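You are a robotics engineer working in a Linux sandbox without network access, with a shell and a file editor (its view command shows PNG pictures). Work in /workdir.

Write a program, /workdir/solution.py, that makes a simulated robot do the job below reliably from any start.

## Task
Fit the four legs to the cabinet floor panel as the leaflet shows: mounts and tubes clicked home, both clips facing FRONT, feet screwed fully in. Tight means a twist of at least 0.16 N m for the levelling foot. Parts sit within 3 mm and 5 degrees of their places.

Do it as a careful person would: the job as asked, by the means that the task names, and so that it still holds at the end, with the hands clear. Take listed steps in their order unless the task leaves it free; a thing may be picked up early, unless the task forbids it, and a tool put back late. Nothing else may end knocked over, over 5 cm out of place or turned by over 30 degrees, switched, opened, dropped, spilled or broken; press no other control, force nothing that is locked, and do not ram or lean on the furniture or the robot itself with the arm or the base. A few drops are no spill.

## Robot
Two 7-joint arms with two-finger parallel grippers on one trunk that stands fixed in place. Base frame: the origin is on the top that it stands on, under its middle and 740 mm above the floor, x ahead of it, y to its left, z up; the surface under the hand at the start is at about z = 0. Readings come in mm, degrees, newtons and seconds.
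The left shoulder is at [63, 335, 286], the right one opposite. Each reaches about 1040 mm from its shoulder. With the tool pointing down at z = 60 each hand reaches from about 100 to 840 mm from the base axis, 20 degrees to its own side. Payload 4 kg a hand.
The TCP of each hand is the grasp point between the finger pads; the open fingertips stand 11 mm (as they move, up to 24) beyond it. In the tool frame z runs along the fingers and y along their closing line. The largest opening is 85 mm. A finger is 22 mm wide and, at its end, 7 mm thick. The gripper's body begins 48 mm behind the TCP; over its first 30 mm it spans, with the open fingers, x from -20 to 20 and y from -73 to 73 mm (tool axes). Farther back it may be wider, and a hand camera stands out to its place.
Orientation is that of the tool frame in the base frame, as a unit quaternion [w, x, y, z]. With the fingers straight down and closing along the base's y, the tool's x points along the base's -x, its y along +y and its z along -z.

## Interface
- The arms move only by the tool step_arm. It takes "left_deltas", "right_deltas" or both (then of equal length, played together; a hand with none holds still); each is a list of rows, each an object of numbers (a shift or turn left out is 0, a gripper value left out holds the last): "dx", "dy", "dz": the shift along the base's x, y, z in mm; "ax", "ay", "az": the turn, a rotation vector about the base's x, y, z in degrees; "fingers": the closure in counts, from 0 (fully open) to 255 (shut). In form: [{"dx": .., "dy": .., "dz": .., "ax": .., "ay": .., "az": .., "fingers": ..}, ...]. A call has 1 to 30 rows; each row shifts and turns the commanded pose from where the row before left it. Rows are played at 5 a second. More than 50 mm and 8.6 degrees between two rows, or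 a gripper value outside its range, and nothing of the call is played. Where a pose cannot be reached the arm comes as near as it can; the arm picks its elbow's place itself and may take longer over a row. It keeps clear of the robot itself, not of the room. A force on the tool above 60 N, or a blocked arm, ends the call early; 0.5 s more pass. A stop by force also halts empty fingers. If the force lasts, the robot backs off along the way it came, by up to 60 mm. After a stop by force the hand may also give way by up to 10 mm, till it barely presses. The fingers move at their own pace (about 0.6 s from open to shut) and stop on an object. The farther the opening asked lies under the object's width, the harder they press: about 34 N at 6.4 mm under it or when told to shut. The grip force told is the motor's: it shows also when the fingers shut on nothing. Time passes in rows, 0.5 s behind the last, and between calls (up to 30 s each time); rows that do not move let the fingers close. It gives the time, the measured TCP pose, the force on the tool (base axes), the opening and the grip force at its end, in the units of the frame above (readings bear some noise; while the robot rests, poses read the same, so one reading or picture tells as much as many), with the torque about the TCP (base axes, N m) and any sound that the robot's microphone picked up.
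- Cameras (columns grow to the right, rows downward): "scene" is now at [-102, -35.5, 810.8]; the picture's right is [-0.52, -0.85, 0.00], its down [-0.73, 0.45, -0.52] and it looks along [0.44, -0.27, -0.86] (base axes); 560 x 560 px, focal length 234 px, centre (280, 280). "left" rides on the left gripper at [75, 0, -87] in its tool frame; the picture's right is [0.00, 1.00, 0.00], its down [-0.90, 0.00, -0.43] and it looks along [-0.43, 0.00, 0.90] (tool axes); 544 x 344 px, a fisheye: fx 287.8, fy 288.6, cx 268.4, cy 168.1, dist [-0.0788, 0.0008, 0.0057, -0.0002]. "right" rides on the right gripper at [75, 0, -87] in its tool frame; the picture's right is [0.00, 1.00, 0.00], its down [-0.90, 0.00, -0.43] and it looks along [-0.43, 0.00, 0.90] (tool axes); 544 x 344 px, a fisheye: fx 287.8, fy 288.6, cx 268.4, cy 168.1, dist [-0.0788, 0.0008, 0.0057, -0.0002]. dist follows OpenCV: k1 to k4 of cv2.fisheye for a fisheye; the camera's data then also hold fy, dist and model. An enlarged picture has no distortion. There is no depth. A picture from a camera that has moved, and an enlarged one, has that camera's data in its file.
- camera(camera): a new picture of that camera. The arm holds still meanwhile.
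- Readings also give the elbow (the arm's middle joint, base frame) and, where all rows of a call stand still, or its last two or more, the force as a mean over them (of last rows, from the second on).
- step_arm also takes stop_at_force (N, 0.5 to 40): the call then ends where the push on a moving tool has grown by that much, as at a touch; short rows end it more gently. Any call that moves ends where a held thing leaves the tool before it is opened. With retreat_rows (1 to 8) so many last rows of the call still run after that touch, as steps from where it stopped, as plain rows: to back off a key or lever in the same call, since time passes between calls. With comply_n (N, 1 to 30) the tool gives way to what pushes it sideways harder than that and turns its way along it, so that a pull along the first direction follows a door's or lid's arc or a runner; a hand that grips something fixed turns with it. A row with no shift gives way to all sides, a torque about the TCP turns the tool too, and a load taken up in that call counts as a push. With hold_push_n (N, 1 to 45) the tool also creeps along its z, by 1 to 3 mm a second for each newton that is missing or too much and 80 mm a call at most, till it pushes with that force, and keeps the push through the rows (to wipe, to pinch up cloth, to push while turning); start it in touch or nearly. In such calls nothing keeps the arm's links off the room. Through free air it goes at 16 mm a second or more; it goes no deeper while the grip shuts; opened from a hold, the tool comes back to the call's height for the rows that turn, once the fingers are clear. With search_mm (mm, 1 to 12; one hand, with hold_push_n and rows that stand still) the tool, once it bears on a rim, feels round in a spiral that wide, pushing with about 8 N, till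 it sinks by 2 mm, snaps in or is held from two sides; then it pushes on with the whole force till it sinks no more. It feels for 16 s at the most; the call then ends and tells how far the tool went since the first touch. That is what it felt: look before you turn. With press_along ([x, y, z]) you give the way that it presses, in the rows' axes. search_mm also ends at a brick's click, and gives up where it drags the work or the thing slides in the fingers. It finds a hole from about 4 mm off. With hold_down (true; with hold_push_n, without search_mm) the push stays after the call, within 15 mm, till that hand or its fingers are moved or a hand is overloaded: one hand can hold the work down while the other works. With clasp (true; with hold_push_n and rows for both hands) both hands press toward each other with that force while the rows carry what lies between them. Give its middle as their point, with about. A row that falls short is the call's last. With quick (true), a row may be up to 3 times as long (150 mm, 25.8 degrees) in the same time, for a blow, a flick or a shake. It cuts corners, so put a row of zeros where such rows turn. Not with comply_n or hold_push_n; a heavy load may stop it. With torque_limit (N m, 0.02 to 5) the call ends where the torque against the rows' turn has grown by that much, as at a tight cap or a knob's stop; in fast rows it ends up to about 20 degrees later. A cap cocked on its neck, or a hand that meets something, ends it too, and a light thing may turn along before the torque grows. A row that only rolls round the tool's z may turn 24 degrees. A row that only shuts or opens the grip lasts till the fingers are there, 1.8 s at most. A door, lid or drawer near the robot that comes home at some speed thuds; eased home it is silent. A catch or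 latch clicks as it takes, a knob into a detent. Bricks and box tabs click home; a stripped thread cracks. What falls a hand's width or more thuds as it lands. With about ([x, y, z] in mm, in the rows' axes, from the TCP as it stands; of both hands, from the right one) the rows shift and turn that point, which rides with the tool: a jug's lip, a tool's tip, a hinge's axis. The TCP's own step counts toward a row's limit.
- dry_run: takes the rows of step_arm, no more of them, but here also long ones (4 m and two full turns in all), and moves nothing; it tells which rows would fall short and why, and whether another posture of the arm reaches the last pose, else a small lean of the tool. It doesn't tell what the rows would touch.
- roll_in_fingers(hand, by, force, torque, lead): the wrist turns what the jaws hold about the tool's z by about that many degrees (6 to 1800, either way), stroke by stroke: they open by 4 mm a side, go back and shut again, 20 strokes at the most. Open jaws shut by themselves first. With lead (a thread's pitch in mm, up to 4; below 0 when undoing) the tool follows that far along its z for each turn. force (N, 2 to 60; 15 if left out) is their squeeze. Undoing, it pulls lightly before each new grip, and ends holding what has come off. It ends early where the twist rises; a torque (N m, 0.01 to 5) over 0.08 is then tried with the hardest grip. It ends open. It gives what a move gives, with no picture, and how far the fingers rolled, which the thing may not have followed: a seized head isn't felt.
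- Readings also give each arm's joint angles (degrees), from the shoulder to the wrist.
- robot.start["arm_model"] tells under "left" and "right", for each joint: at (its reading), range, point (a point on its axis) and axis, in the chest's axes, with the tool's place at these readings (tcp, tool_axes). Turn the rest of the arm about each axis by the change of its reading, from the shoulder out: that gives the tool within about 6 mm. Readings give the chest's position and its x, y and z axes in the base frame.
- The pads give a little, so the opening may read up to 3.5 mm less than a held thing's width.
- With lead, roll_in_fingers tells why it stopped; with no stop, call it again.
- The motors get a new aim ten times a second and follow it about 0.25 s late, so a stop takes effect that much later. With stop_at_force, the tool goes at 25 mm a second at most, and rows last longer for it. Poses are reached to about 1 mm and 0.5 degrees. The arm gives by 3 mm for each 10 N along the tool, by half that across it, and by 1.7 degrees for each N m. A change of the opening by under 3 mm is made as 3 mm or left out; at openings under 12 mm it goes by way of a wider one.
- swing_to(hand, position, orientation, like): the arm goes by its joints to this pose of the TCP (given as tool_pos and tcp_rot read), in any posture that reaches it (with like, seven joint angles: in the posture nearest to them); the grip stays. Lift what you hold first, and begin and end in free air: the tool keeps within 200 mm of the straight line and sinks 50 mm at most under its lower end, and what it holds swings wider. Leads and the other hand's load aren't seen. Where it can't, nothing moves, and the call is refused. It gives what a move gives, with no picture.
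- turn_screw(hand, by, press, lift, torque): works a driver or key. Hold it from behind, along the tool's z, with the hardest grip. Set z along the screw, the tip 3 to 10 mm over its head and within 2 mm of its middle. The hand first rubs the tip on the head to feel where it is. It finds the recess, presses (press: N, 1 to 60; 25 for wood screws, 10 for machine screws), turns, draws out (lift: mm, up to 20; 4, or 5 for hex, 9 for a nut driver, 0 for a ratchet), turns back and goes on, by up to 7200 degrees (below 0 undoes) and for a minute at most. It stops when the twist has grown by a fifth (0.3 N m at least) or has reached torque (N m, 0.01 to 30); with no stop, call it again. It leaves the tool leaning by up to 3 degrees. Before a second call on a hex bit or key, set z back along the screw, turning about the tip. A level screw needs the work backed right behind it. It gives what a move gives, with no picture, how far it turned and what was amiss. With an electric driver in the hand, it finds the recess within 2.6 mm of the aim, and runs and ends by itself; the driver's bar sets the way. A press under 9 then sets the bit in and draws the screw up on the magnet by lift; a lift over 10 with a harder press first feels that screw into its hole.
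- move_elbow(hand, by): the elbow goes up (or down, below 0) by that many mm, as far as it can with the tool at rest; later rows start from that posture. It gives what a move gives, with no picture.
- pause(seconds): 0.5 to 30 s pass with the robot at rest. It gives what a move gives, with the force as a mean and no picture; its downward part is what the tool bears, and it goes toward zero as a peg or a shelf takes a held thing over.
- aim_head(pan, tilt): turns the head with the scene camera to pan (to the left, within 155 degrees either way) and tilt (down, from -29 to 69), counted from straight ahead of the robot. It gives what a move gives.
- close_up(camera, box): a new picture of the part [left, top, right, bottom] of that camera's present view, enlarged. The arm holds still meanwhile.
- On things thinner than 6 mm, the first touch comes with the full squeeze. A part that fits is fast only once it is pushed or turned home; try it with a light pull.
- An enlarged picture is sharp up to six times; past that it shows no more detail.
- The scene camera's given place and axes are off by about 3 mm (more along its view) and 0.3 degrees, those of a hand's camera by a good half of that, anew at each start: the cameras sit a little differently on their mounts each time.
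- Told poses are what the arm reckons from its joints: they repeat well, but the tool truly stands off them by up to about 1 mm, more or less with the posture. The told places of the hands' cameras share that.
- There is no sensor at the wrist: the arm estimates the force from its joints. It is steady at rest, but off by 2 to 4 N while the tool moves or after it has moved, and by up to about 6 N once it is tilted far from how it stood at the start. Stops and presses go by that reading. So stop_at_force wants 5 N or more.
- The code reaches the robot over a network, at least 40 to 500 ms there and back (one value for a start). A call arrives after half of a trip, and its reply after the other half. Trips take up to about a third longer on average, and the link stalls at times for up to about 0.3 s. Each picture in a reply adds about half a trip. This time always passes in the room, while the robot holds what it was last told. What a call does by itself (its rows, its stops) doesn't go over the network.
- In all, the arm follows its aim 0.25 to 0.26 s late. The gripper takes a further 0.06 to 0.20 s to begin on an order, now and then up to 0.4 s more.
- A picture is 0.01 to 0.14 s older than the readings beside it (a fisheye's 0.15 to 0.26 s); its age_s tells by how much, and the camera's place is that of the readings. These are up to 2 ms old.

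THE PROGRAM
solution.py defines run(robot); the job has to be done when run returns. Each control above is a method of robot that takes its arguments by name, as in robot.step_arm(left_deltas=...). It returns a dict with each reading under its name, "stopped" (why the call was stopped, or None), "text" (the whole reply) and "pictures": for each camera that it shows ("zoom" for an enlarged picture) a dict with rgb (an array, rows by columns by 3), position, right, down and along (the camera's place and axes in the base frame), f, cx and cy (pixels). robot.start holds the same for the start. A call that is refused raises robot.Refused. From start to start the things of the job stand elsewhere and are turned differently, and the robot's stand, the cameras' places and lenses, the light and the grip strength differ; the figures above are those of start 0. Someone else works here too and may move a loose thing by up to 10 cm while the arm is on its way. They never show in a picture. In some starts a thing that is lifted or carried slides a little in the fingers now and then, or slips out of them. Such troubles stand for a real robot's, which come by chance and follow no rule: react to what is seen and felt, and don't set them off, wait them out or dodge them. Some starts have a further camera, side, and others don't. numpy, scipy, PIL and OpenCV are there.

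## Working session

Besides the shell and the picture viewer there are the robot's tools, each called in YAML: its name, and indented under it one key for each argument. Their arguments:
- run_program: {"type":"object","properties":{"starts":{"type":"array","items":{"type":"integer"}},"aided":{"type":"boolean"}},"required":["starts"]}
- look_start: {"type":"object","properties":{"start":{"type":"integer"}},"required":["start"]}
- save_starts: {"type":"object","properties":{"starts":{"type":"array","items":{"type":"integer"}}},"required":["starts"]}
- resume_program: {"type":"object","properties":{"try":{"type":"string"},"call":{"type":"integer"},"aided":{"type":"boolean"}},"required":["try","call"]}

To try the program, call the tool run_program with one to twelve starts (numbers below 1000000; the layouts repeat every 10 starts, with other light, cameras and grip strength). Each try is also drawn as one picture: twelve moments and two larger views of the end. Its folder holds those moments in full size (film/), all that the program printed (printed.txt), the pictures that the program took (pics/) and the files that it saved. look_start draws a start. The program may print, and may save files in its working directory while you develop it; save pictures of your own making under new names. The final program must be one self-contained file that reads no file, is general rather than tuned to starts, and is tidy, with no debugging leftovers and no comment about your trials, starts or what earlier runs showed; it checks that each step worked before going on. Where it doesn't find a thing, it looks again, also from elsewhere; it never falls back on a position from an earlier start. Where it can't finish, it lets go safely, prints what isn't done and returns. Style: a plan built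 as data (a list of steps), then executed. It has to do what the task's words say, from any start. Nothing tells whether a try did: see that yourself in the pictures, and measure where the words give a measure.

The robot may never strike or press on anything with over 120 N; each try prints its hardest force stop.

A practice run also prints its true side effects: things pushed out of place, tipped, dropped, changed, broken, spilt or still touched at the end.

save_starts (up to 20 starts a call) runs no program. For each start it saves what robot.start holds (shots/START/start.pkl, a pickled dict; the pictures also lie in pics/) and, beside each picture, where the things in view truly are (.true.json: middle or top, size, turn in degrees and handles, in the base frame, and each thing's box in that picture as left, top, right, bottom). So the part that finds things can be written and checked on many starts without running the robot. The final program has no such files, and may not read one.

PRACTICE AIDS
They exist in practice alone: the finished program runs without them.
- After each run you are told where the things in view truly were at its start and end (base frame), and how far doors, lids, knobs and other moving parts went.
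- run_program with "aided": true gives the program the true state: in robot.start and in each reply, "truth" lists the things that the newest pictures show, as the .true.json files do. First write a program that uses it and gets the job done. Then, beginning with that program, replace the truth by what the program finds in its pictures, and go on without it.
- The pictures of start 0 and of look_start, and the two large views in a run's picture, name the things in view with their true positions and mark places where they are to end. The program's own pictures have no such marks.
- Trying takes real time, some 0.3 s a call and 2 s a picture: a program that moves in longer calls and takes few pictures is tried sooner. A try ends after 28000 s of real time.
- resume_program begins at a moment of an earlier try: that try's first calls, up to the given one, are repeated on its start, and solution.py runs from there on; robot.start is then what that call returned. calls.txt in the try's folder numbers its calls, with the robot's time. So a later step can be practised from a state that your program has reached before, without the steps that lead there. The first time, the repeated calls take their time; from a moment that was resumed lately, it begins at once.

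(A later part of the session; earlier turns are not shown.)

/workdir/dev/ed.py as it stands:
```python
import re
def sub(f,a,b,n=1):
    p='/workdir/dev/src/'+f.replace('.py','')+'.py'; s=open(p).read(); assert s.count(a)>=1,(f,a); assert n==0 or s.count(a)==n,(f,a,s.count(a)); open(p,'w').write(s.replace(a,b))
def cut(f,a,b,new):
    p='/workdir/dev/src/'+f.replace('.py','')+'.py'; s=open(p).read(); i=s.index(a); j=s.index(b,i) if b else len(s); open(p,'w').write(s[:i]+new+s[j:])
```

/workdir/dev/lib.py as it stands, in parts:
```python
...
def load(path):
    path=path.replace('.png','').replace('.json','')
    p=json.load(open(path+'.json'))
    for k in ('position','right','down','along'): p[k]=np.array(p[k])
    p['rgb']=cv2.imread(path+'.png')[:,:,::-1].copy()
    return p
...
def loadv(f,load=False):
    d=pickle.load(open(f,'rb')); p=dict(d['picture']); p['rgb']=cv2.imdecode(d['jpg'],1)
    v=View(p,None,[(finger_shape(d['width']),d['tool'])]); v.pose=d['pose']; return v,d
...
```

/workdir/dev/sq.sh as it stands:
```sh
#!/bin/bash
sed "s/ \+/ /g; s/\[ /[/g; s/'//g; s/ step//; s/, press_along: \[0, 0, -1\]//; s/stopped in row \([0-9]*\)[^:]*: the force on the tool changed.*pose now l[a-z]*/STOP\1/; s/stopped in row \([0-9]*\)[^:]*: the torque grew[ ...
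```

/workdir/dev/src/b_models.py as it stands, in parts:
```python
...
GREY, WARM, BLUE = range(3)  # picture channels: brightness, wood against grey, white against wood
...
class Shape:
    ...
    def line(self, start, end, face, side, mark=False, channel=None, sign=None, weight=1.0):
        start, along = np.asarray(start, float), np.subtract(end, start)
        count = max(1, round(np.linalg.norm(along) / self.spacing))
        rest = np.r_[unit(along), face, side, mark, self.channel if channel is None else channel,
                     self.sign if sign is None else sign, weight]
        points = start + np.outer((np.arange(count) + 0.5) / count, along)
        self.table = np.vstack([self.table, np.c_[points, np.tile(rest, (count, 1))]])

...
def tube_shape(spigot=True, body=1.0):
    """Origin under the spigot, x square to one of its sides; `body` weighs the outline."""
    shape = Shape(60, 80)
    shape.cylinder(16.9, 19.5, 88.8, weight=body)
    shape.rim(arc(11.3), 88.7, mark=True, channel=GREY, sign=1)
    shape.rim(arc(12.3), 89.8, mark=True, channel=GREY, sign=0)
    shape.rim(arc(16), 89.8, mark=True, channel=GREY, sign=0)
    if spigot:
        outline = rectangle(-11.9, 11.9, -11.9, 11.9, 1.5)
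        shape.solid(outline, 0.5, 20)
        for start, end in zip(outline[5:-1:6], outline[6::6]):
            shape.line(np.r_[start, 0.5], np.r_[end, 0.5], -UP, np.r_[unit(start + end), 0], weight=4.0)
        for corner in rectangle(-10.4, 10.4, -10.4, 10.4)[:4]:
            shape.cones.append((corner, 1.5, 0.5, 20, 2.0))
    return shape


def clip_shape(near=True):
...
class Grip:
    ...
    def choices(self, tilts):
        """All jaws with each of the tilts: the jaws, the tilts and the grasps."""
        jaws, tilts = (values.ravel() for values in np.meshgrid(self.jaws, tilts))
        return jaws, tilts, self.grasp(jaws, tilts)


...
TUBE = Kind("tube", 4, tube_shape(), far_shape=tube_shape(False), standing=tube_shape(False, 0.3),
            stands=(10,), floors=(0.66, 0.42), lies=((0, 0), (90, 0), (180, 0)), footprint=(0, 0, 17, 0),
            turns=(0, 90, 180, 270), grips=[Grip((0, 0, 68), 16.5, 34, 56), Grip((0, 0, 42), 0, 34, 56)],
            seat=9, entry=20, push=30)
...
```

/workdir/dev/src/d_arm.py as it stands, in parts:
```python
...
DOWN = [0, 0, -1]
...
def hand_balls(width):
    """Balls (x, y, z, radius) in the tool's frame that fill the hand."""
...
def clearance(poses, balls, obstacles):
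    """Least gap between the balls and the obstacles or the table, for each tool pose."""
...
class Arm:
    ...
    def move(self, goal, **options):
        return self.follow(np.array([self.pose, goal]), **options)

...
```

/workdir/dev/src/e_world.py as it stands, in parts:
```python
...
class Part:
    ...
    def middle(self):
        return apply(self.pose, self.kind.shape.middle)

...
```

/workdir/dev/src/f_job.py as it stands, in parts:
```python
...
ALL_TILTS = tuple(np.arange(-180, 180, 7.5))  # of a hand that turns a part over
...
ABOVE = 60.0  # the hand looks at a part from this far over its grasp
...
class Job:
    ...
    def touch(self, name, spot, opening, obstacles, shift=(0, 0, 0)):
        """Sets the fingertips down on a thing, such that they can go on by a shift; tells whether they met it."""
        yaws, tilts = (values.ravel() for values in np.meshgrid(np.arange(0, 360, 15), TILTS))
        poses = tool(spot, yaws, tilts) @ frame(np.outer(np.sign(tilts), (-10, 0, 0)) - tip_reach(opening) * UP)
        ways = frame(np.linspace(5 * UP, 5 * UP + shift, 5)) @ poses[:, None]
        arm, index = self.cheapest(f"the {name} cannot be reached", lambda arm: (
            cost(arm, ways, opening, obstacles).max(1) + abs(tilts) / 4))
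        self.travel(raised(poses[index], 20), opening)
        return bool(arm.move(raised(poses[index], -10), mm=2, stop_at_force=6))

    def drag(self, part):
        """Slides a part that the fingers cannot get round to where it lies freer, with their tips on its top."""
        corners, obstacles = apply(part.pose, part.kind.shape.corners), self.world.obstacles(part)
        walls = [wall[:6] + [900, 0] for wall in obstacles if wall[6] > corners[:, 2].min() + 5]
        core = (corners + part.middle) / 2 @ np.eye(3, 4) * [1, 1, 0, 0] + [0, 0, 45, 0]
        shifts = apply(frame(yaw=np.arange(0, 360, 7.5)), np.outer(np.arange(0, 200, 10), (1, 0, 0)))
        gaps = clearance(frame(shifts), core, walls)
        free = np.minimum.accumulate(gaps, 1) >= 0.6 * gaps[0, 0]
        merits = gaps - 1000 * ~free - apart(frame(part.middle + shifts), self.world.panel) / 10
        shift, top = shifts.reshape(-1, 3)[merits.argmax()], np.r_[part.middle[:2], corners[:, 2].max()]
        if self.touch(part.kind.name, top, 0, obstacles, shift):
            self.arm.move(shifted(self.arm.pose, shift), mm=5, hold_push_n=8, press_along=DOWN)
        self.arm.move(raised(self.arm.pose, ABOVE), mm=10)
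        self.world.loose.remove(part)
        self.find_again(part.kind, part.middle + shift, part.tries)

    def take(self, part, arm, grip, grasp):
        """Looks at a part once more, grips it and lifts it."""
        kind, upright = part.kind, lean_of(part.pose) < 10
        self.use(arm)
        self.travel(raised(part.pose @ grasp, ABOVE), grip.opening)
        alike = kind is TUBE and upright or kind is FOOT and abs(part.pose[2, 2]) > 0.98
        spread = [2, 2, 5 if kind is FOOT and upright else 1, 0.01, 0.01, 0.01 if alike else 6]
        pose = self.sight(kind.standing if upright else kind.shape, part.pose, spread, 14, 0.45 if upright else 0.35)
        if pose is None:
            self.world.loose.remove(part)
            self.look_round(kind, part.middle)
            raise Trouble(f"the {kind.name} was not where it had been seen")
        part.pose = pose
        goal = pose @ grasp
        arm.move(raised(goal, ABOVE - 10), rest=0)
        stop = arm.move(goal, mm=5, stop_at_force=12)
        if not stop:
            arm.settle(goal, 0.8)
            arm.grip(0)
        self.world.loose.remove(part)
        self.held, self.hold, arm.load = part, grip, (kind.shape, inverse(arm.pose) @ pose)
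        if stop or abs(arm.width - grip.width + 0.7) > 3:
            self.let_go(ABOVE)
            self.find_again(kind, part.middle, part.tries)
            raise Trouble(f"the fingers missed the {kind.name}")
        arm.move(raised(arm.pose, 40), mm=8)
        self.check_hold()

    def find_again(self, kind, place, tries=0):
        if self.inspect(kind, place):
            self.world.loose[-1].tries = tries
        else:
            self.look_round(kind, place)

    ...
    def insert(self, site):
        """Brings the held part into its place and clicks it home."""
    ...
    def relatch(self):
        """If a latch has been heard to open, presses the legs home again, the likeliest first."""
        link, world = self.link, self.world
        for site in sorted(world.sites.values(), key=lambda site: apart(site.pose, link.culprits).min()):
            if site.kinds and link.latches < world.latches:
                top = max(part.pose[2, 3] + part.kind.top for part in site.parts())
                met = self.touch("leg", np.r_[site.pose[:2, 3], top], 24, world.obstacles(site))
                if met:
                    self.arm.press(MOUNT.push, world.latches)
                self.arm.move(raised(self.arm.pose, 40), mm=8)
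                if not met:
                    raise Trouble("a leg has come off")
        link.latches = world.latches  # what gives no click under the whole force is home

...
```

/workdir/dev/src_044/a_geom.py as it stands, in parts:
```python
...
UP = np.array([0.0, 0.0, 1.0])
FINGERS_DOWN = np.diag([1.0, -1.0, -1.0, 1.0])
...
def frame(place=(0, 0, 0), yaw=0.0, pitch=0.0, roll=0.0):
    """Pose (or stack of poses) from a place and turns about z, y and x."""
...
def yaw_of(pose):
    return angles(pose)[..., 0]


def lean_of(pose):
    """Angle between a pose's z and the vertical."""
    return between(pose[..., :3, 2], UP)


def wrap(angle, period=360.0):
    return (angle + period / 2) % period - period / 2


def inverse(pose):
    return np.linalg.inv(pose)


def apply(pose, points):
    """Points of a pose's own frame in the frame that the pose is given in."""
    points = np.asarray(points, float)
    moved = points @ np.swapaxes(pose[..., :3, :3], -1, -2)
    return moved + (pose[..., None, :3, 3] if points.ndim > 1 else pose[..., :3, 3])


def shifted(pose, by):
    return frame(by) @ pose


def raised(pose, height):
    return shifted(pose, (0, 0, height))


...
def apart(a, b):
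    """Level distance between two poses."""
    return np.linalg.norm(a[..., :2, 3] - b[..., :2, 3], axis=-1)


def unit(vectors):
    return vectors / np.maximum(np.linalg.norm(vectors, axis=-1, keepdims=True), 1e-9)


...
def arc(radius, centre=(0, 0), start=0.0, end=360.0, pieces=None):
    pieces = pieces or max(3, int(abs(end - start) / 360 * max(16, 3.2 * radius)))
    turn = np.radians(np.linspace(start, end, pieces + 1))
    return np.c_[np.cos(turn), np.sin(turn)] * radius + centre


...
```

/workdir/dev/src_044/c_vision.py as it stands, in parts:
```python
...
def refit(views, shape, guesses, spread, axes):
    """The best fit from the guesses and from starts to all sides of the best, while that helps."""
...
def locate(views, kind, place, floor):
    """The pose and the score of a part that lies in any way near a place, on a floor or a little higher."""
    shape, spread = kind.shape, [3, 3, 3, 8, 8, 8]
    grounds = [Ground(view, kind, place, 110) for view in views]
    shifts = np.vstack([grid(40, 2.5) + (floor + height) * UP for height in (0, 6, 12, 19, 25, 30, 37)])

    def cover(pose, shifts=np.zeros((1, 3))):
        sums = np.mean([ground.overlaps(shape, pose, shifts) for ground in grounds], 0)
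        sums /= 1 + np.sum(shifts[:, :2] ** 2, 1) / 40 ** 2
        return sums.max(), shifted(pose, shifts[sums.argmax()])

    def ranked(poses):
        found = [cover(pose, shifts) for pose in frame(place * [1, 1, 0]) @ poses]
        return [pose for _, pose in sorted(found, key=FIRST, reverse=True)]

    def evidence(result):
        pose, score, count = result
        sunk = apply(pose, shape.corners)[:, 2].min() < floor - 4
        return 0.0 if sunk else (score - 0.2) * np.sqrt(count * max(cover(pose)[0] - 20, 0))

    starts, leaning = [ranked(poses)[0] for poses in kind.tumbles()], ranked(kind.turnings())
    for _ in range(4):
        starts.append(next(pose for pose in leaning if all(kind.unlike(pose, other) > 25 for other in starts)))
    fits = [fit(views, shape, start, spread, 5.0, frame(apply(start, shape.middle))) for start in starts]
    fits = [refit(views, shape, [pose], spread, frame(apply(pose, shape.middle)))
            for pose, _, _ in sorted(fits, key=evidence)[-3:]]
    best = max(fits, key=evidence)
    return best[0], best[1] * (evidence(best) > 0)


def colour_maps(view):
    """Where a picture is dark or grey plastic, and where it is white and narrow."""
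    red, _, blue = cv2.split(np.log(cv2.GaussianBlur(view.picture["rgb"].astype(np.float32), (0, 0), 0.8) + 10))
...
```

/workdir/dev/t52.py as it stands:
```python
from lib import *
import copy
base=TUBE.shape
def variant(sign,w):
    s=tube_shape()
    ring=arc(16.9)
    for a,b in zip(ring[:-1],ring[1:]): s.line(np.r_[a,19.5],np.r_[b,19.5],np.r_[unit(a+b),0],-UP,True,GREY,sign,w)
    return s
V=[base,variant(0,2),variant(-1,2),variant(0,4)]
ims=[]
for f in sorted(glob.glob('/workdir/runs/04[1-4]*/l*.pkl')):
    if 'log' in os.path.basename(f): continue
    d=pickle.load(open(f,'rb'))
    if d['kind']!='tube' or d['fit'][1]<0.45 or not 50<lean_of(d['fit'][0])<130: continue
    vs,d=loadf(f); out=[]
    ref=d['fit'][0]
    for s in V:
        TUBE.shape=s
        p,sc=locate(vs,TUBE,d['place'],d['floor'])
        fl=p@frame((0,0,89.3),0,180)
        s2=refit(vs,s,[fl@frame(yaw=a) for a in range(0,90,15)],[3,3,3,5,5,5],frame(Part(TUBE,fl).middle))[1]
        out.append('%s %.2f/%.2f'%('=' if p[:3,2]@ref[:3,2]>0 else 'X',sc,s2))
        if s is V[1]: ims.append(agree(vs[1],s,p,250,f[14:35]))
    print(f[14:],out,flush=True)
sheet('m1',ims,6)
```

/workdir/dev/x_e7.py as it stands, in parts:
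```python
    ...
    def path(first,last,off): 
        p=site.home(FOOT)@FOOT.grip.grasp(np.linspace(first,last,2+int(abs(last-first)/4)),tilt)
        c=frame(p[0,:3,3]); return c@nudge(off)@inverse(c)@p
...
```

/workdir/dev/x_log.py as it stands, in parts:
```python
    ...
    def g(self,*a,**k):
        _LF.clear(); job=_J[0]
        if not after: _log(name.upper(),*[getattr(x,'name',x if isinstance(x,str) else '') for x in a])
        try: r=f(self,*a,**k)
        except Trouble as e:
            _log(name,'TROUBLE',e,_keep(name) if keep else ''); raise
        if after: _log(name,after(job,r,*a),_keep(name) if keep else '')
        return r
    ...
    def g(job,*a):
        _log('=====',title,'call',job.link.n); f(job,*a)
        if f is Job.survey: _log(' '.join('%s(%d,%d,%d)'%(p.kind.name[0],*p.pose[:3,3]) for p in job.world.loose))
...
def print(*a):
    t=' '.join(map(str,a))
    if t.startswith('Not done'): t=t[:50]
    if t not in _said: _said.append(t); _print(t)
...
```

```bash
cd /workdir; cat runs/045_start23/log.txt | dev/sq.sh 190 | head -32; cat runs/046_start24/log.txt | dev/sq.sh 170; cat runs/047_start20/log.txt | dev/sq.sh 170 | head -50
```

```text
1355.9 #1 r 1 [290.3 -87.9 193.3 45.7 29.5 0.2] F [0.4 -2. -1. ] T [0.18, 0.02, -0.12] w 24.4 0 J 38 33 -11 91 4 85 -5 
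1358.3 #2 r 9 [245.4 -134.5 195.5 -0.1 -0.3 0. ] F [1.9 1.8 -0.9] T [-0.36, 0.23, 0.01] w 24.4 0 J 41 3 -5 125 0 50 -47 clip(242,-134,63)-91/0 tube(246,-134,74)0/0 foot(246,-134,132)-123/0 o
1361.1 #3 r 17 {stop_at_f: 6} [245.7 -133.8 177.8 0. -0.3 -0.1] F [1.7 -1.8 0.8] T [0.34, 0.4, 0.06] w 24.4 0 J 41 5 -5 127 1 46 -47 stopped in row 11 (right hand): the force on the tool cha
1362.7 #4 r 5 {hold_push: 16.8} [246.2 -133.6 177.4 0. -0.2 0. ] F [-0.2 -2.5 16.5] T [0.29, 0.43, 0.01] w 24.8 0 J 41 6 -5 127 1 46 -47 clip(242,-134,63)-91/0 tube(247,-134,74)0/0 foot(247,
1364.3 #5 r 5 {hold_push: 29.4} [246.3 -133.1 176.3 0. -0.2 0. ] F [-2. -3.9 29.6] T [-0.02, 0.52, 0.07] w 25.2 3 J 41 6 -5 127 1 45 -47 clip(242,-134,62)-91/0 tube(247,-134,73)0/0 foot(247,
1366.5 #6 r 5 {hold_push: 35.7} [246.7 -133.2 175.9 -0. -0.2 0.1] F [-3.8 -3.9 33.9] T [0.12, 0.32, -0.14] w 24.0 4 J 40 6 -5 127 1 45 -47 clip(242,-134,62)-91/0 tube(247,-134,73)0/0 foot(24
1368.1 #7 r 5 {hold_push: 42.0} [246.8 -133.1 175.8 0. -0.2 0. ] F [-5.2 -4.9 40.6] T [0.05, 0.31, -0.15] w 24.4 6 J 41 6 -5 127 1 45 -47 clip(242,-134,62)-91/0 tube(247,-134,73)0/0 foot(247
1369.3 #8 r 3 {hold_push: 8} [246.4 -133.4 176.3 -0.1 -0.2 0. ] F [1.5 -2. 6.9] T [0.32, 0.1, -0.16] w 22.8 0 J 40 6 -6 127 1 45 -47 clip(242,-134,62)-91/0 tube(247,-134,73)0/0 foot(247,-134
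1370.1 #9 r 7 [245.6 -134.9 186.5 0. -0.2 -0.1] F [1.3 -2.2 -0.6] T [0.26, 0.13, 0.02] w 25.2 0 J 40 4 -6 126 0 48 -47 stopped in row 3 (right hand): the held thing left the tool; the comma 
1374.8 #10 r 20 [60.1 -629.7 330.2 -90. -0.2 0.1] F [3.3 -1.6 2. ] T [0.37, 0.53, -0.01] w 25.2 0 J -28 -4 58 104 4 77 -4 
1378.3 #11 swin r 0 {hand: right} [59.8 -629.9 330.1 -90. -0.2 0. ] F [1.3 -1.8 1.5] T [0.31, 0.32, 0.2] w 25.2 0 J -69 -1 20 104 0 77 0 
1379.5 #12 l 1 [271.9 541.4 329.5 45. -0.3 0. ] F [1. -1.9 0.2] T [0.34, -0.23, -0.05] w 25.2 0 J -28 -1 16 104 0 77 0 
1386.1 #13 l 30 [247.6 -330.9 162.2 -74.9 -7.4 0. ] F [0.3 -1.1 0.4] T [0.46, -0.22, -0.18] w 25.2 0 J 67 55 -19 47 16 71 -6 clip(243,-322,62)-113/0 ount(247,-324,28)-90/0 tube(247,-324,73)0
1389.2 #14 l 16 {stop_at_f: 6} [248. -331. 143.1 -74.9 -6.7 -0.1] F [0.8 0. 1.8] T [0.14, -0.3, 0.15] w 25.2 0 J 67 56 -18 47 16 70 -6 stopped in row 13 (left hand): the force on the tool ch
1390.8 #15 l 5 {hold_push: 16.8} [248.1 -331.6 142.5 -74.9 -7. 0.1] F [0.3 4.9 16. ] T [0.37, -0.25, 0.13] w 25.6 1 J 67 56 -18 48 16 70 -7 clip(243,-322,62)-113/0 ount(247,-324,28)-90/0 tub
1392.9 #16 l 5 {hold_push: 29.4} [244.2 -333.2 142.2 -75.2 -7.3 -0.3] F [-5.2 8.9 28.9] T [0.47, 0.04, 0.18] w 23.2 2 J 67 56 -19 48 16 69 -6 clip(243,-322,62)-113/0 ount(247,-324,28)-90/0 t
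1394.5 #17 l 5 {hold_push: 35.7} [244. -333.2 142.1 -75.2 -7.5 -0.3] F [-5.5 10.6 35.5] T [0.53, 0.04, 0.23] w 23.2 4 J 67 56 -19 49 16 69 -7 clip(243,-322,62)-113/0 ount(247,-324,28)-90/0 t
1396.1 #18 l 5 {hold_push: 42.0} [244.1 -333.3 142. -75.2 -7.5 -0.3] F [-7.1 14.5 41.8] T [0.66, 0.08, 0.24] w 24.0 6 J 67 56 -19 49 16 69 -7 clip(243,-322,62)-113/0 ount(247,-324,28)-90/0 t
1397.3 #19 l 3 {hold_push: 8} [244.5 -333.3 142.3 -75.2 -7.1 -0.4] F [-2.8 2.3 13.5] T [0.23, 0.03, 0.2] w 22.0 0 J 67 56 -19 48 16 69 -6 clip(243,-322,62)-113/0 ount(247,-324,28)-90/0 tube(
1398.5 #20 l 7 [248.4 -330.6 157.1 -74.9 -6.8 -0. ] F [0.6 -1.2 0.2] T [0.04, -0.29, -0.13] w 24.8 0 J 67 56 -18 46 16 72 -6 stopped in row 4 (left hand): the held thing left the tool; the c
1401.2 #21 l 10 [405.7 -133.8 183.4 -135.1 -0. 0.1] F [1.2 -1.1 -0.1] T [0.09, -0.08, 0.09] w 24.8 0 J 37 46 -33 66 24 73 65 tube(406,-134,73)-91/0 foot(406,-134,119)-136/0 ount(406,-134,28)
1402.8 #22 move l 0 {hand: left, by: 20.13} [405.7 -133.8 183.4 -135. 0.1 0. ] F [1.1 -1.6 0.6] T [0.25, -0.06, -0.15] w 24.8 0 J 44 43 -16 66 12 71 73 tube(406,-134,73)-91/0 foot(406,-134,1
1406.0 #23 l 16 {stop_at_f: 6} [405.8 -134.4 164.7 -135. 0.1 0. ] F [-0.2 -1.1 1.6] T [0.27, -0.26, 0.02] w 24.8 0 J 44 44 -16 68 12 68 73 stopped in row 13 (left hand): the force on the too
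1407.6 #24 l 5 {hold_push: 16.8} [406.1 -134.7 164.6 -135.1 0. 0.3] F [-1.9 1.3 17.5] T [0.49, -0.07, 0.07] w 25.2 2 J 44 44 -16 68 12 68 73 tube(406,-134,73)-91/0 foot(406,-134,119)-136/0 o
1409.7 #25 l 5 {hold_push: 29.4} [406.5 -134.7 164.6 -135.1 -0.1 0.1] F [-4.1 4.4 28.5] T [0.59, -0.06, 0.01] w 22.8 8 J 44 44 -17 68 12 68 73 tube(407,-134,73)-91/0 foot(407,-135,118)-136/0
1411.3 #26 l 5 {hold_push: 35.7} [406.6 -134.8 164.6 -135.1 -0. 0.1] F [-5.6 6.5 36.4] T [0.71, 0.01, 0.01] w 22.8 8 J 44 44 -17 68 12 68 73 tube(407,-135,73)-91/0 foot(407,-135,118)-136/0 o
1412.9 #27 l 5 {hold_push: 42.0} [406.6 -135. 164.5 -135.1 -0. 0.1] F [-6.9 8.4 42.6] T [0.76, 0.05, 0.02] w 22.8 8 J 44 44 -17 68 12 68 73 tube(407,-135,73)-91/0 foot(407,-135,118)-136/0 ou
1414.1 #28 l 3 {hold_push: 8} [406.7 -134.9 164.8 -135. -0. 0.1] F [-0.6 -1.2 10.8] T [0.34, -0.22, 0.0] w 21.6 4 J 44 44 -17 68 12 68 73 tube(407,-135,73)-91/0 foot(407,-135,118)-136/0 ount
1414.9 #29 l 7 [405.8 -134.3 170.5 -135. -0.1 -0. ] F [0.5 -1.6 -0.4] T [0.1, -0.17, -0.15] w 24.8 0 J 44 44 -17 68 12 69 73 stopped in row 2 (left hand): the held thing left the tool; the c
1420.7 #30 l 26 [271.2 542.2 330.2 45.1 -0.2 -0.1] F [-0.2 -2.6 1.8] T [0.47, -0.26, -0.18] w 24.8 0 J -13 -2 30 104 1 77 0 
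1422.9 #31 swin l 0 {hand: left} [271.1 542.2 330.5 45. -0.2 -0.1] F [0.1 -2.1 1.3] T [0.28, -0.27, -0.1] w 24.8 0 J -31 -1 14 103 0 77 0 
1427.3 #32 r 19 [406.2 -323.5 184.1 44.8 0.3 -0. ] F [1.6 -1.2 0. ] T [0.16, 0.11, -0.05] w 25.2 0 J -19 16 -24 114 8 51 34 ount(407,-324,29)-90/0 tube(407,-324,74)-92/0 foot(407,-324,120)3/
 829.3 #1 swin l 0 {hand: left} [471.8 743.3 516.2 45.1 -65.7 0.4] F [2.8 0.5 -0.8] T [0.01, 0.07, -0.06] w 85.1 0 J -37 -1 7 102 3 12 -3 
 833.6 #2 swin l 0 {hand: left} [272.1 541.7 330.1 45.3 0.2 0.1] F [0.2 -0.3 -0.7] T [0.07, 0.03, 0.07] w 85.1 0 J -36 -1 8 103 0 77 0 
 834.9 #3 l 1 [272.3 541.8 330. 45.3 0.3 0.2] F [0. -0.4 -0.7] T [0.1, 0.01, 0.07] w 60.5 0 J -36 -1 8 103 0 78 0 
 840.9 #4 l 26 [275. -285.9 200.6 -30. 0.1 0.2] F [0.1 -0.2 -0.3] T [-0.05, 0.13, -0.18] w 60.5 0 J 64 55 -22 39 18 87 -48 clip(272,-287,33)-120/0
 314.0 #1 r 23 [259.1 -519.2 187.9 -119.8 -15.2 0.1] F [0. -0.8 0.9] T [0.19, 0.12, 0.11] w 85.3 0 J -25 5 0 128 20 48 -107 tube(257,-525,17)-92/90
 319.0 #3 r 21 [292.3 -502.3 183.7 29.8 0.2 0.2] F [1.4 -1.1 2. ] T [0.25, 0.41, 0.17] w 85.3 0 J -52 8 -17 123 3 48 62 tube(257,-525,17)-92/90
 319.0 locate tube [258. -522. 28.] -> [272.2 -525.2 20.2] lean 92 s 0.49 5s tube(257,-525,17)-92/90
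 319.0 choose right [212.3 -524.6 22.6 91.8 44.7 93.3] grasp [150. 38. 0.] cost 120.5 
 319.0 TURN_OVER 
 330.7 #5 r 1 [292.4 -502.4 183.8 30.3 0.2 0.1] F [1.6 -1. 1.9] T [0.32, 0.37, 0.07] w 0.0 23 J -52 8 -17 123 3 48 62 tube(257,-525,17)-92/90
 333.0 #6 r 8 [271.9 -524.9 83.8 0. 0.1 0.2] F [1.6 -1.7 2.9] T [0.2, 0.3, 0.23] w 0.0 23 J -50 22 -9 132 8 25 34 tube(257,-525,17)-92/90
 336.7 #7 r 17 {stop_at_f: 6} [271.9 -525.2 57.8 0. -0.5 -0.1] F [0. 0.4 2. ] T [-0.14, 0.13, 0.13] w 0.0 24 J -49 26 -7 134 9 19 32 stopped in row 15 (right hand): the f
 339.7 #8 r 12 {hold_push: 8} [321.9 -518.6 57. 0. -0.2 -0.2] F [-0.6 -2.3 8.5] T [0.08, 0.21, -0.09] w 0.0 23 J -41 28 -6 128 8 22 27 tube(306,-523,17)-91/90
 341.9 #9 r 8 [321.5 -518. 115.3 -0.1 -0.2 -0.1] F [-0.1 -0.3 0.1] T [-0.03, 0.32, -0.11] w 0.0 24 J -43 20 -9 125 5 34 29 tube(306,-523,17)-91/90
 343.4 #10 r 1 [321.6 -518. 115.3 -0.1 -0.2 -0.1] F [0. -0.4 0.1] T [-0.02, 0.33, -0.11] w 85.3 0 J -43 20 -9 125 5 34 29 tube(306,-523,17)-91/90
 345.4 #11 r 7 [320.3 -520.9 180.7 29.8 -14.9 -0.3] F [-0.8 -0.2 0.6] T [0.03, 0.02, -0.06] w 85.3 0 J -86 14 -42 123 -6 41 79 tube(306,-523,17)-91/90
 350.4 #13 r 21 [301.6 -552.3 176.4 -120. -0. 0.5] F [-1.4 -0.9 1.3] T [-0.03, -0.06, 0.12] w 85.3 0 J -46 12 -4 119 1 47 -78 tube(306,-523,17)-91/90
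 350.4 locate tube [321.8 -518.7 20.2] -> [321.2 -522.7 24.2] lean 93 s 0.49 4s tube(306,-523,17)-91/90
 350.4 choose right [261.4 -519.6 27.2 92. 60.1 95.6] grasp [165. 38. 0.] cost 120.7 
 350.4 TURN_OVER 
 360.3 #15 r 1 [301.5 -552.3 176.3 -119.9 -0. 0.5] F [-1.4 -0.8 1. ] T [-0.05, -0.06, 0.12] w 0.0 24 J -46 12 -4 119 1 47 -78 tube(306,-523,17)-91/90
 362.5 #16 r 8 [321.3 -522.5 88.1 -90. 0.2 -0.3] F [0.5 0.5 1.4] T [-0.04, 0.21, 0.34] w 0.0 24 J -44 24 -10 126 8 30 -62 tube(306,-523,17)-91/90
 366.6 #17 r 17 {stop_at_f: 6} [321.4 -522.6 57.7 -90. -0.1 0.1] F [0. 0.8 0.7] T [-0.27, 0.14, 0.41] w 0.0 24 J -42 28 -8 128 9 23 -63 tube(306,-523,17)-91/90
 368.8 #18 r 8 [321.3 -522.6 118.2 -90. -0.1 0.1] F [-1.5 0.2 0.5] T [0.03, -0.1, -0.08] w 0.0 24 J -45 20 -10 124 6 35 -60 tube(306,-523,17)-91/90
 370.2 #19 r 1 [321.3 -522.6 117.9 -90. -0.1 0.1] F [-1.6 0.1 0.7] T [0.04, -0.12, -0.08] w 85.3 0 J -44 20 -10 124 6 35 -60 tube(306,-523,17)-91/90
 374.4 #20 r 18 [369.3 -524.6 185.2 30.4 -15.1 -0.1] F [-0.2 0.9 1.1] T [-0.1, 0.16, 0.1] w 85.3 0 J -88 24 -57 116 9 43 58 
 376.1 #21 move r 0 {hand: right, by: 22.12} [369.4 -524.6 185.3 30.3 -15.1 -0.2] F [0.6 -0.6 0.6] T [0.01, 0.32, 0.1] w 85.3 0 J -71 17 -33 117 -7 43 75 
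 381.1 #23 r 21 [351.4 -556.7 180.1 -120.1 -0.1 0.1] F [0.9 -1.1 1.7] T [0.07, 0.05, 0.0] w 85.3 0 J -29 17 10 112 -3 51 -77 tube(359,-570,55)-91/0
 381.1 locate tube [371.2 -522.7 24.2] -> [331.8 -524.8 22.5] lean 94 s 0.31 3s tube(359,-570,55)-91/0
 381.1 LOOK_ROUND tube 
 389.1 #25 r 21 [385.8 -514.6 286.3 30.2 -15. 0.1] F [0.7 0.6 0.1] T [-0.25, 0.16, -0.09] w 85.3 0 J -51 7 -11 105 -14 63 76 
 389.1 blobs tube 303,-520/68 490,-713/225
 391.4 #27 r 6 [299.9 -522. 188.1 30.1 -15.1 0.1] F [1.6 -0.6 2.2] T [-0.04, 0.49, 0.23] w 85.3 0 J -64 8 -11 124 -18 46 95 tube(306,-523,17)-91/90
 396.8 #29 r 23 [276.1 -548. 184.2 -135.2 0.2 -0.3] F [0.5 -3.4 2. ] T [0.39, 0.18, 0.24] w 85.3 0 J -31 9 15 121 -3 49 -85 tube(306,-523,17)-91/90
 396.8 locate tube [303. -520.7 28. ] -> [319.8 -524.7 23.7] lean 89 s 0.50 4s tube(306,-523,17)-91/90
 396.8 choose right [260.1 -519.7 22.2 83.8 42.5 88.1] grasp [150. 45. 0.] cost 121.1 
 396.8 TURN_OVER 
 407.1 #31 r 1 [276.1 -548. 184.2 -135.1 0.2 -0.3] F [0.3 -3.5 2.1] T [0.39, 0.18, 0.25] w 0.0 24 J -31 9 15 121 -3 49 -85 tube(306,-523,17)-91/90
 410.7 #32 r 15 [319.3 -524.9 85.9 -45.3 -0. -0.1] F [1. -0.3 3.1] T [0.03, 0.18, 0.21] w 0.0 24 J -40 24 -4 126 3 29 -11 tube(306,-523,17)-91/90
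 415.0 #33 r 17 {stop_at_f: 6} [319.2 -524.8 57.2 -44.8 -0. -0.1] F [-0.6 0.3 0.7] T [-0.1, 0.03, 0.16] w 0.0 20 J -39 28 -3 128 4 23 -12 stopped in row 17 (right hand): 
 416.8 #34 r 6 {hold_push: 8} [339.3 -522.5 57.3 -44.8 -0.1 0. ] F [0.3 0.5 9.9] T [-0.15, 0.35, 0.14] w 0.0 20 J -37 29 -3 125 3 24 -13 tube(325,-521,17)-92/90
 419.1 #35 r 8 [339.2 -522.6 114.7 -44.8 -0.1 0. ] F [-0.7 1. 0.8] T [-0.09, 0.17, -0.03] w 0.0 24 J -37 21 -4 122 2 36 -12 tube(325,-521,17)-91/90
 420.5 #36 r 1 [339.2 -522.6 114.5 -44.8 -0. -0.1] F [-0.8 1. 0.5] T [-0.09, 0.16, -0.03] w 85.3 0 J -37 21 -3 122 2 36 -12 tube(325,-521,17)-91/90
 423.5 #37 r 12 [337.7 -522.9 185.4 29.9 -15. 0. ] F [0.6 -1.8 1.2] T [0.29, 0.11, 0.03] w 85.3 0 J -74 13 -31 120 -10 43 81 tube(325,-521,17)-91/90
 428.5 #39 r 21 [319.5 -556.6 178.9 -120.1 0.1 0.2] F [-0.6 -2.6 1.6] T [0.3, -0.09, 0.15] w 85.3 0 J -37 14 5 116 -1 49 -76 tube(359,-570,55)-91/0 tube(325,-521,17)-91/9
 428.5 locate tube [339.6 -522.1 23.7] -> [340.7 -523.6 23.4] lean 89 s 0.56 5s tube(325,-521,17)-91/90
 428.5 choose right [280.7 -522.5 22.8 88.8 12.8 89.4] grasp [120. 45. 0.] cost 120.3 
 428.5 TURN_OVER 
 439.1 #41 r 1 [319.5 -556.6 178.8 -120. 0.1 0.2] F [-0.5 -2.8 1.5] T [0.33, -0.08, 0.16] w 0.0 24 J -37 14 5 116 -1 49 -76 tube(359,-570,55)-91/0 tube(325,-521,17)-91/90
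 441.8 #42 r 10 [341.1 -522.9 85.6 -75. 0. -0.2] F [-0.7 -2.3 1.6] T [0.12, 0.09, -0.02] w 0.0 24 J -39 25 -5 123 5 31 -45 tube(325,-521,17)-91/90
 445.8 #43 r 17 {stop_at_f: 6} [340.8 -523.9 57.3 -75. 0. -0.2] F [0.1 0.6 6.3] T [-0.03, 0.21, 0.32] w 0.0 19 J -38 29 -4 125 5 25 -46 tube(325,-521,17)-91/90
 448.0 #44 r 8 [340.9 -523.5 115.7 -75. 0. -0.2] F [1.2 -0.6 -0.4] T [-0.02, 0.27, 0.18] w 0.0 24 J -39 21 -5 121 3 36 -44 tube(325,-521,17)-91/90
 449.6 #45 r 1 [341. -523.5 115.2 -75. -0.2 -0. ] F [1.2 0.5 1.7] T [-0.21, 0.24, 0.17] w 85.3 0 J -39 21 -5 122 3 36 -44 tube(325,-521,17)-91/90
 453.4 #46 r 16 [348.1 -521.9 184.8 30.1 -15.1 -0.1] F [-2.1 -1. 0.6] T [0.12, -0.09, 0.18] w 85.3 0 J -85 18 -48 119 0 42 70 tube(325,-521,17)-91/90
```

```bash
cd /workdir/dev; sed -i "s/d\['floor'\]/d.get('floor',0.0)/" t52.py; export OMP_NUM_THREADS=1 OPENBLAS_NUM_THREADS=1; timeout 570 python3 t52.py
```

```text
041_start11/l250.pkl ['X 0.51/0.70', 'X 0.43/0.72', 'X 0.43/0.70', 'X 0.37/0.72']
041_start11/l348.pkl ['= 0.66/0.54', '= 0.67/0.41', '= 0.65/0.41', '= 0.69/0.36']
041_start12/l191.pkl ['= 0.76/0.59', '= 0.76/0.50', '= 0.74/0.49', '= 0.76/0.43']
041_start12/l327.pkl ['= 0.80/0.58', '= 0.81/0.49', '= 0.79/0.49', '= 0.82/0.43']
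041_start12/l338.pkl ['X 0.60/0.82', 'X 0.50/0.85', 'X 0.50/0.83', 'X 0.43/0.87']
041_start13/l383.pkl ['= 0.63/0.57', '= 0.61/0.48', '= 0.58/0.48', '= 0.63/0.40']
041_start14/l203.pkl ['= 0.68/0.46', '= 0.69/0.39', '= 0.67/0.38', '= 0.70/0.33']
041_start16/l175.pkl ['= 0.68/0.53', '= 0.71/0.47', '= 0.70/0.46', '= 0.74/0.42']
042_start14/l191.pkl ['= 0.60/0.41', '= 0.55/0.34', '= 0.54/0.34', '= 0.51/0.29']
042_start22/l189.pkl ['= 0.65/0.56', '= 0.63/0.47', '= 0.59/0.47', '= 0.63/0.41']
042_start22/l204.pkl ['= 0.58/0.56', '= 0.55/0.48', '= 0.55/0.47', '= 0.56/0.41']
043_start14/l185.pkl ['= 0.55/0.56', '= 0.47/0.57', '= 0.46/0.56', 'X 0.56/0.38']
043_start14/l254.pkl ['= 0.62/0.52', '= 0.63/0.44', '= 0.61/0.43', '= 0.65/0.39']
043_start18/l155.pkl ['= 0.72/0.50', '= 0.72/0.41', '= 0.68/0.41', '= 0.72/0.37']
043_start19/l151.pkl ['= 0.56/0.57', 'X 0.63/0.46', '= 0.47/0.63', 'X 0.68/0.39']
043_start19/l198.pkl ['= 0.75/0.46', '= 0.77/0.42', '= 0.75/0.42', '= 0.78/0.38']
044_start20/l153.pkl ['= 0.59/0.53', 'X 0.59/0.50', 'X 0.59/0.50', 'X 0.63/0.44']
044_start21/l234.pkl ['= 0.73/0.37', '= 0.74/0.33', '= 0.75/0.32', '= 0.78/0.30']
044_start21/l252.pkl ['= 0.71/0.50', '= 0.72/0.43', '= 0.69/0.42', '= 0.74/0.36']
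044_start25/l227.pkl ['= 0.63/0.45', '= 0.61/0.38', '= 0.60/0.38', '= 0.63/0.32']
```

```bash
cd /workdir/dev; grep -o "#[0-9]* \|heard: [a-z, ]*" /workdir/runs/045_start23/log.txt | grep -B1 heard | tr '\n' ' '; cat > /tmp/e2.py <<'E'
import sys; sys.path.insert(0,'/workdir/dev')
from ed import *
sub('b_models','''            shape.cones.append((corner, 1.5, 0.5, 20, 2.0))
''','''            shape.cones.append((corner, 1.5, 0.5, 20, 2.0))
        for start, end in zip(arc(16.9), arc(16.9)[1:]):
            shape.line(np.r_[start, 19.5], np.r_[end, 19.5], np.r_[unit(start + end), 0], -UP, True, GREY, 0, 3.0)
''')
sub('c_vision','''    best = max(fits, key=evidence)
''','''    best = max(fits, key=evidence)
    if kind is TUBE and abs(best[0][2, 2]) < 0.7:  # a lying tube's outline hardly tells its ends apart
        spins = frame(yaw=np.arange(0, 90, 15))
        guesses = best[0] @ np.vstack([spins, frame(kind.top * UP, pitch=180) @ spins])
        best = refit(views, shape, guesses, spread, frame(apply(best[0], kind.top / 2 * UP)))
''')
cut('f_job','    def drag(self','    def take(self','''    def drag(self, part):
        """Slides a part that the fingers cannot get round to where they can, with their tips on its top."""
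        grip, obstacles = part.kind.grip, self.world.obstacles(part)
        corners = apply(part.pose, part.kind.shape.corners)
        walls = [wall[:6] + [900, 0] for wall in obstacles if wall[6] > corners[:, 2].min() + 5]
        core = np.c_[(corners + part.middle)[:, :2] / 2, np.tile((45, 0), (len(corners), 1))]
        shifts = apply(frame(yaw=np.arange(0, 360, 5)), np.outer(np.arange(0, 300, 20), (1, 0, 0)))
        gaps = np.array([clearance(frame(way), core, walls) for way in shifts])
        shifts = np.unique(shifts[np.minimum.accumulate(gaps, 1) >= 0.6 * gaps[0, 0]], axis=0)
        grasps = part.pose @ grip.choices(ALL_TILTS)[2]
        grasps = grasps[np.argsort(lean_of(grasps @ FINGERS_DOWN))[:40]]
        rooms = np.array([clearance(shifted(grasps, shift), hand_balls(grip.opening), obstacles).max() for shift in shifts])
        shift = shifts[np.argmax(np.minimum(rooms, 4) - apart(frame(part.middle + shifts), self.world.panel) / 100)]
        if self.touch(part.kind.name, np.r_[part.middle[:2], corners[:, 2].max()], 0, obstacles, shift):
            self.arm.move(shifted(self.arm.pose, shift), mm=5, hold_push_n=8, press_along=DOWN)
        self.arm.move(raised(self.arm.pose, ABOVE), mm=10)
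        self.world.loose.remove(part)
        self.find_again(part.kind, part.middle + shift, part.tries)

''')
sub('f_job','raised(poses[index], -10), mm=2','raised(poses[index], -14), mm=2')
sub('f_job','''                self.arm.move(raised(self.arm.pose, 40), mm=8)
''','''                for height in (15, 25):
                    self.arm.move(raised(self.arm.pose, height), mm=6)
''')
E
python3 /tmp/e2.py; grep -n "def refit" -B45 -A22 src/c_vision.py | sed -n 1,75p; cat > t53.py <<'E'
from lib import *
new=TUBE.shape; old=tube_shape(); old.table=old.table[:-len(arc(16.9))+1]
fs=sorted(glob.glob('/workdir/runs/044*/v*_sight_load.pkl'))
for f in fs:
    d=pickle.load(open(f,'rb'))
    if d['kind']!=['tube']: continue
    v,d=loadv(f); g=d['fit']; axes=d['tool'].copy(); axes[:3,3]=apply(g,TUBE.grip.centre); out=[]
    for s in (old,new):
        p,sc,n=refit([v],s,[g@frame(yaw=t) for t in np.arange(-45,45,7.5)+2],[2,0.7,2,0.5,3,5],axes)
        e=inverse(g)@p; out.append('%.2f %s'%(sc,np.r_[e[:3,3],wrap(yaw_of(e),90)].round(1)))
    print(f[14:30],*out)
E
export OMP_NUM_THREADS=1 OPENBLAS_NUM_THREADS=1; timeout 500 python3 t53.py | head -50
```

```text
87-    return np.stack([lens["cx"] - 0.5 + lens["f"] * x * gain,
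88-                     lens["cy"] - 0.5 + lens.get("fy", lens["f"]) * y * gain], -1)
89-
90-
91-def match(rates, offsets, strength, weights, spread, sofar, reach, fine):
92-    """Robust linear fit of edge offsets (mm): the step, and how well each edge then agrees."""
93-    step, prior = np.zeros(len(spread)), np.diag(1 / np.square(spread))
94-    for width in np.geomspace(max(reach / 2, fine), fine, 8):
95-        miss = offsets - (rates @ step)[:, None]
96-        belief = strength * np.exp(-0.5 * (miss / width) ** 2)
97-        belief *= (weights / (belief.sum(1) + 0.15) / (3 * width) ** 2)[:, None]
98-        step = np.linalg.solve(rates.T * belief.sum(1) @ rates + prior,
99-                               rates.T @ np.sum(belief * offsets, 1) - prior @ sofar)
100-    miss = offsets - (rates @ step)[:, None]
101-    return step, np.max(strength * np.exp(-0.5 * (miss / (2 * fine)) ** 4), 1)
102-
103-
104-def fit(views, shape, guess, spread, reach=2.5, axes=None):
105-    """Lays a shape's edges on those of the pictures.
106-
107-    `spread` tells how far the pose may be off along and about `axes` (the base's if None).
108-    Returns the pose, the share of its edges found, and their number.
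109-    """
110-    axes = frame(guess[:3, 3]) if axes is None else axes
111-    local, total = inverse(axes) @ guess, np.zeros(6)
112-    pose, score, weights = guess, 0.0, ()
113-    scales = [view.scale(apply(guess, shape.table[:, :3].mean(0))) for view in views]
114-    fine = max(0.25, 0.5 / min(scales))
115-    for share in (1.0, 0.6, 0.4):
116-        span, found = max(reach * share, 4 * fine), []
117-        for view, scale in zip(views, scales):
118-            rows, pixels, normals = view.edges(shape, pose)
119-            if len(rows) < 10:
120-                return pose, 0.0, len(rows)
121-            offsets, strength = view.steps(rows, pixels, normals, span * scale, scale)
122-            moved = [view.project(apply(axes @ nudge(total + 0.1 * e) @ local, rows[:, :3])) for e in np.eye(6)]
123-            rates = np.sum((np.array(moved) - pixels) * normals, -1).T / (0.1 * scale)
124-            found.append((rates, offsets / scale, strength, rows[:, 11]))
125-        rates, offsets, strength, weights = map(np.concatenate, zip(*found))
126-        step, agree = match(rates, offsets, strength, weights, spread, total, span, fine)
127-        total = total + step
128-        pose, score = axes @ nudge(total) @ local, np.average(agree, weights=weights)
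129-    return pose, score, len(weights)
130-
131-
132:def refit(views, shape, guesses, spread, axes):
133-    """The best fit from the guesses and from starts to all sides of the best, while that helps."""
134-    best = max((fit(views, shape, guess, spread, axes=axes) for guess in guesses), key=SECOND)
135-    steps = [way * size for size in np.diag(spread) if size.max() > 1 for way in (-1.2, 1.2)]
136-    for _ in range(4):
137-        starts = [best[0]] + [axes @ nudge(step) @ inverse(axes) @ best[0] for step in steps]
138-        other = max((fit(views, shape, start, spread, axes=axes) for start in starts), key=SECOND)
139-        gain, best = other[1] - best[1], max(best, other, key=SECOND)
140-        if gain < 0.02:
141-            break
142-    return fit(views, shape, best[0], spread, 1.2, axes)
143-
144-
145-class Slopes:
146-    """Directions of a picture's edges, coarse enough to search on a grid of `step` mm."""
147-
148-    def __init__(self, view, scale, step=2.0):
149-        self.view, self.zoom = view, min(1.0, 3.0 / (step * scale))
150-        self.fields = []
151-        for channel in view.channels:
152-            small = cv2.resize(channel, None, fx=self.zoom, fy=self.zoom, interpolation=cv2.INTER_AREA)
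153-            slope = np.dstack([cv2.Sobel(small, -1, 1, 0), cv2.Sobel(small, -1, 0, 1)]) / 4
154-            slope /= np.sqrt(np.sum(slope ** 2, 2, keepdims=True) + 0.1 ** 2)
044_start20/v142 0.72 [-0.  0. -0.  0.] 0.70 [ 0.2 -0.1  0.  -0.2]
044_start20/v161 0.76 [-0.  -0.  -0.  -0.2] 0.77 [ 0.1  0.1  0.  -0.1]
044_start20/v163 0.92 [-0. -0. -0.  0.] 0.89 [0. 0. 0. 0.]
044_start20/v180 0.72 [-0.  -0.   0.  -0.1] 0.69 [ 0.1 -0.2  0.  -0.2]
044_start20/v182 0.92 [ 0. -0.  0. -0.] 0.86 [ 0.  -0.1  0.  -0. ]
044_start20/v199 0.83 [ 0.1  0.1 -0.   1.6] 0.77 [ 0.2 -0.1  0.1  1.3]
044_start20/v201 0.94 [-0.  -0.   0.   0.3] 0.84 [ 0.1 -0.1  0.1 -0.4]
044_start21/v166 0.73 [ 0. -0.  0. -0.] 0.69 [ 0.2 -0.2  0.4 -0. ]
044_start21/v168 0.97 [-0.  0. -0.  0.] 0.92 [ 0.1 -0.   0.   0.1]
044_start21/v184 0.76 [ 0.   0.   0.1 -0. ] 0.73 [0.1 0.2 0.4 0. ]
044_start21/v186 0.89 [ 0.  0.  0. -0.] 0.88 [0. 0. 0. 0.]
044_start21/v205 0.72 [-0.  0. -0. -0.] 0.72 [ 0.2 -0.1  0.1  0.2]
044_start21/v207 0.95 [-0.  0. -0. -0.] 0.84 [ 0.1 -0.1  0.1 -0. ]
044_start21/v223 0.79 [ 0.   0.1 -0.   1. ] 0.78 [ 0.2 -0.1  0.1  0.8]
044_start21/v260 0.98 [ 0.  -0.   0.   0.4] 0.93 [-0.2 -1.1 -0.6  0.5]
044_start21/v262 0.76 [ 0.2  0.  -0.   1.5] 0.80 [ 0.1 -0.   0.   1.5]
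044_start23/v155 0.87 [-0.   0.  -0.   0.1] 0.83 [ 0.   0.3 -0.1  0.5]
044_start23/v157 0.96 [ 0. -0.  0. -0.] 0.91 [-0.  -0.1  0.   0.1]
044_start23/v174 0.70 [0. 0. 0. 0.] 0.69 [ 0.1  0.2 -0.   0.1]
044_start23/v176 0.90 [-0.  0.  0. -0.] 0.88 [ 0.1  0.1  0.  -0. ]
044_start23/v192 0.73 [ 0.1  0.  -0.   1.7] 0.70 [ 0.2 -0.1  0.1  1.9]
044_start23/v194 0.95 [-0.   0.  -0.   0.1] 0.86 [ 0.1 -0.1  0.1  0.3]
044_start23/v212 0.72 [ 0.   0.  -0.   0.1] 0.72 [ 0.  -0.4  0.1 -4.5]
044_start23/v214 0.84 [-0. -0.  0.  0.] 0.81 [ 0.1 -0.1  0.1  0.3]
044_start24/v145 0.76 [ 0.   0.   0.  -0.1] 0.71 [ 0.1 -0.1  0.1  0. ]
044_start24/v147 0.75 [-0.   0.  -0.   0.1] 0.70 [ 0.1 -0.1  0.  -0.2]
044_start24/v163 0.71 [ 0. -0.  0.  0.] 0.67 [ 0.2 -0.2  0.2  0.4]
044_start24/v165 0.87 [-0.   0.  -0.  -0.1] 0.80 [ 0.  -0.  -0.  -0.1]
044_start24/v183 0.90 [-0.1 -0.1 -0.1  1.4] 0.78 [0.1 0.2 0.1 1.4]
044_start24/v185 0.94 [0.1 0.  0.  0.9] 0.79 [0.9 0.8 1.3 0.6]
044_start24/v202 0.78 [ 0.   0.  -0.  -0.1] 0.67 [-0.1 -0.1  0.1 -0.2]
044_start24/v221 0.78 [ 0.  0. -0. -0.] 0.69 [-0.2 -0.1  0.1  0. ]
044_start24/v223 0.94 [-0. -0.  0.  0.] 0.80 [-0.1 -0.1  0.1 -0.6]
044_start25/v153 0.82 [-0. -0. -0.  0.] 0.75 [ 0.   0.   0.  -0.3]
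044_start25/v155 0.95 [-0.   0.  -0.  -0.1] 0.89 [ 0.1  0.1  0.1 -0.1]
044_start25/v175 0.67 [0.1 0.1 0.  0.7] 0.69 [ 0.9  1.1 -0.1  9. ]
044_start25/v177 0.80 [-0. -0. -0.  0.] 0.79 [ 0.   0.   0.  -0.1]
044_start25/v196 0.65 [-0.  -0.   0.  -0.1] 0.66 [0.2 0.2 0.  0.1]
044_start25/v199 0.97 [ 0.  0.  0. -0.] 0.87 [0.1 0.1 0.1 0.1]
044_start25/v216 0.71 [0.  0.  0.  0.6] 0.70 [ 0.3 -0.2  0.2  0.9]
044_start25/v260 0.85 [-0. -0. -0. -0.] 0.82 [ 0.1 -0.1  0.   0. ]
044_start25/v262 0.71 [ 0. -0.  0.  0.] 0.70 [ 0.  -0.1  0.   0. ]
044_start27/v142 0.62 [ 0. -0.  0.  0.] 0.59 [ 0.1 -0.1 -0.   0.1]
044_start27/v144 0.88 [ 0.  -0.  -0.  -0.2] 0.82 [ 0.1 -0.  -0.1 -0.2]
044_start27/v161 0.70 [ 0.  -0.   0.  -0.1] 0.69 [ 0.1  0.1  0.  -0. ]
044_start27/v163 0.86 [-0.  -0.  -0.  -0.3] 0.83 [ 0.1  0.1  0.  -0. ]
044_start27/v180 0.71 [0.1 0.  0.  1.9] 0.65 [ 0.4 -0.1  0.2  2.5]
044_start27/v182 0.88 [ 0.  -0.  -0.   0.7] 0.75 [ 0.1 -0.1  0.1  0.7]
044_start27/v200 0.70 [0.1 0.  0.1 1.9] 0.64 [ 0.4 -0.1  0.2  2.1]
044_start27/v223 0.72 [ 0.  -0.   0.   0.8] 0.65 [ 0.3 -0.1  0.1  0.6]
```

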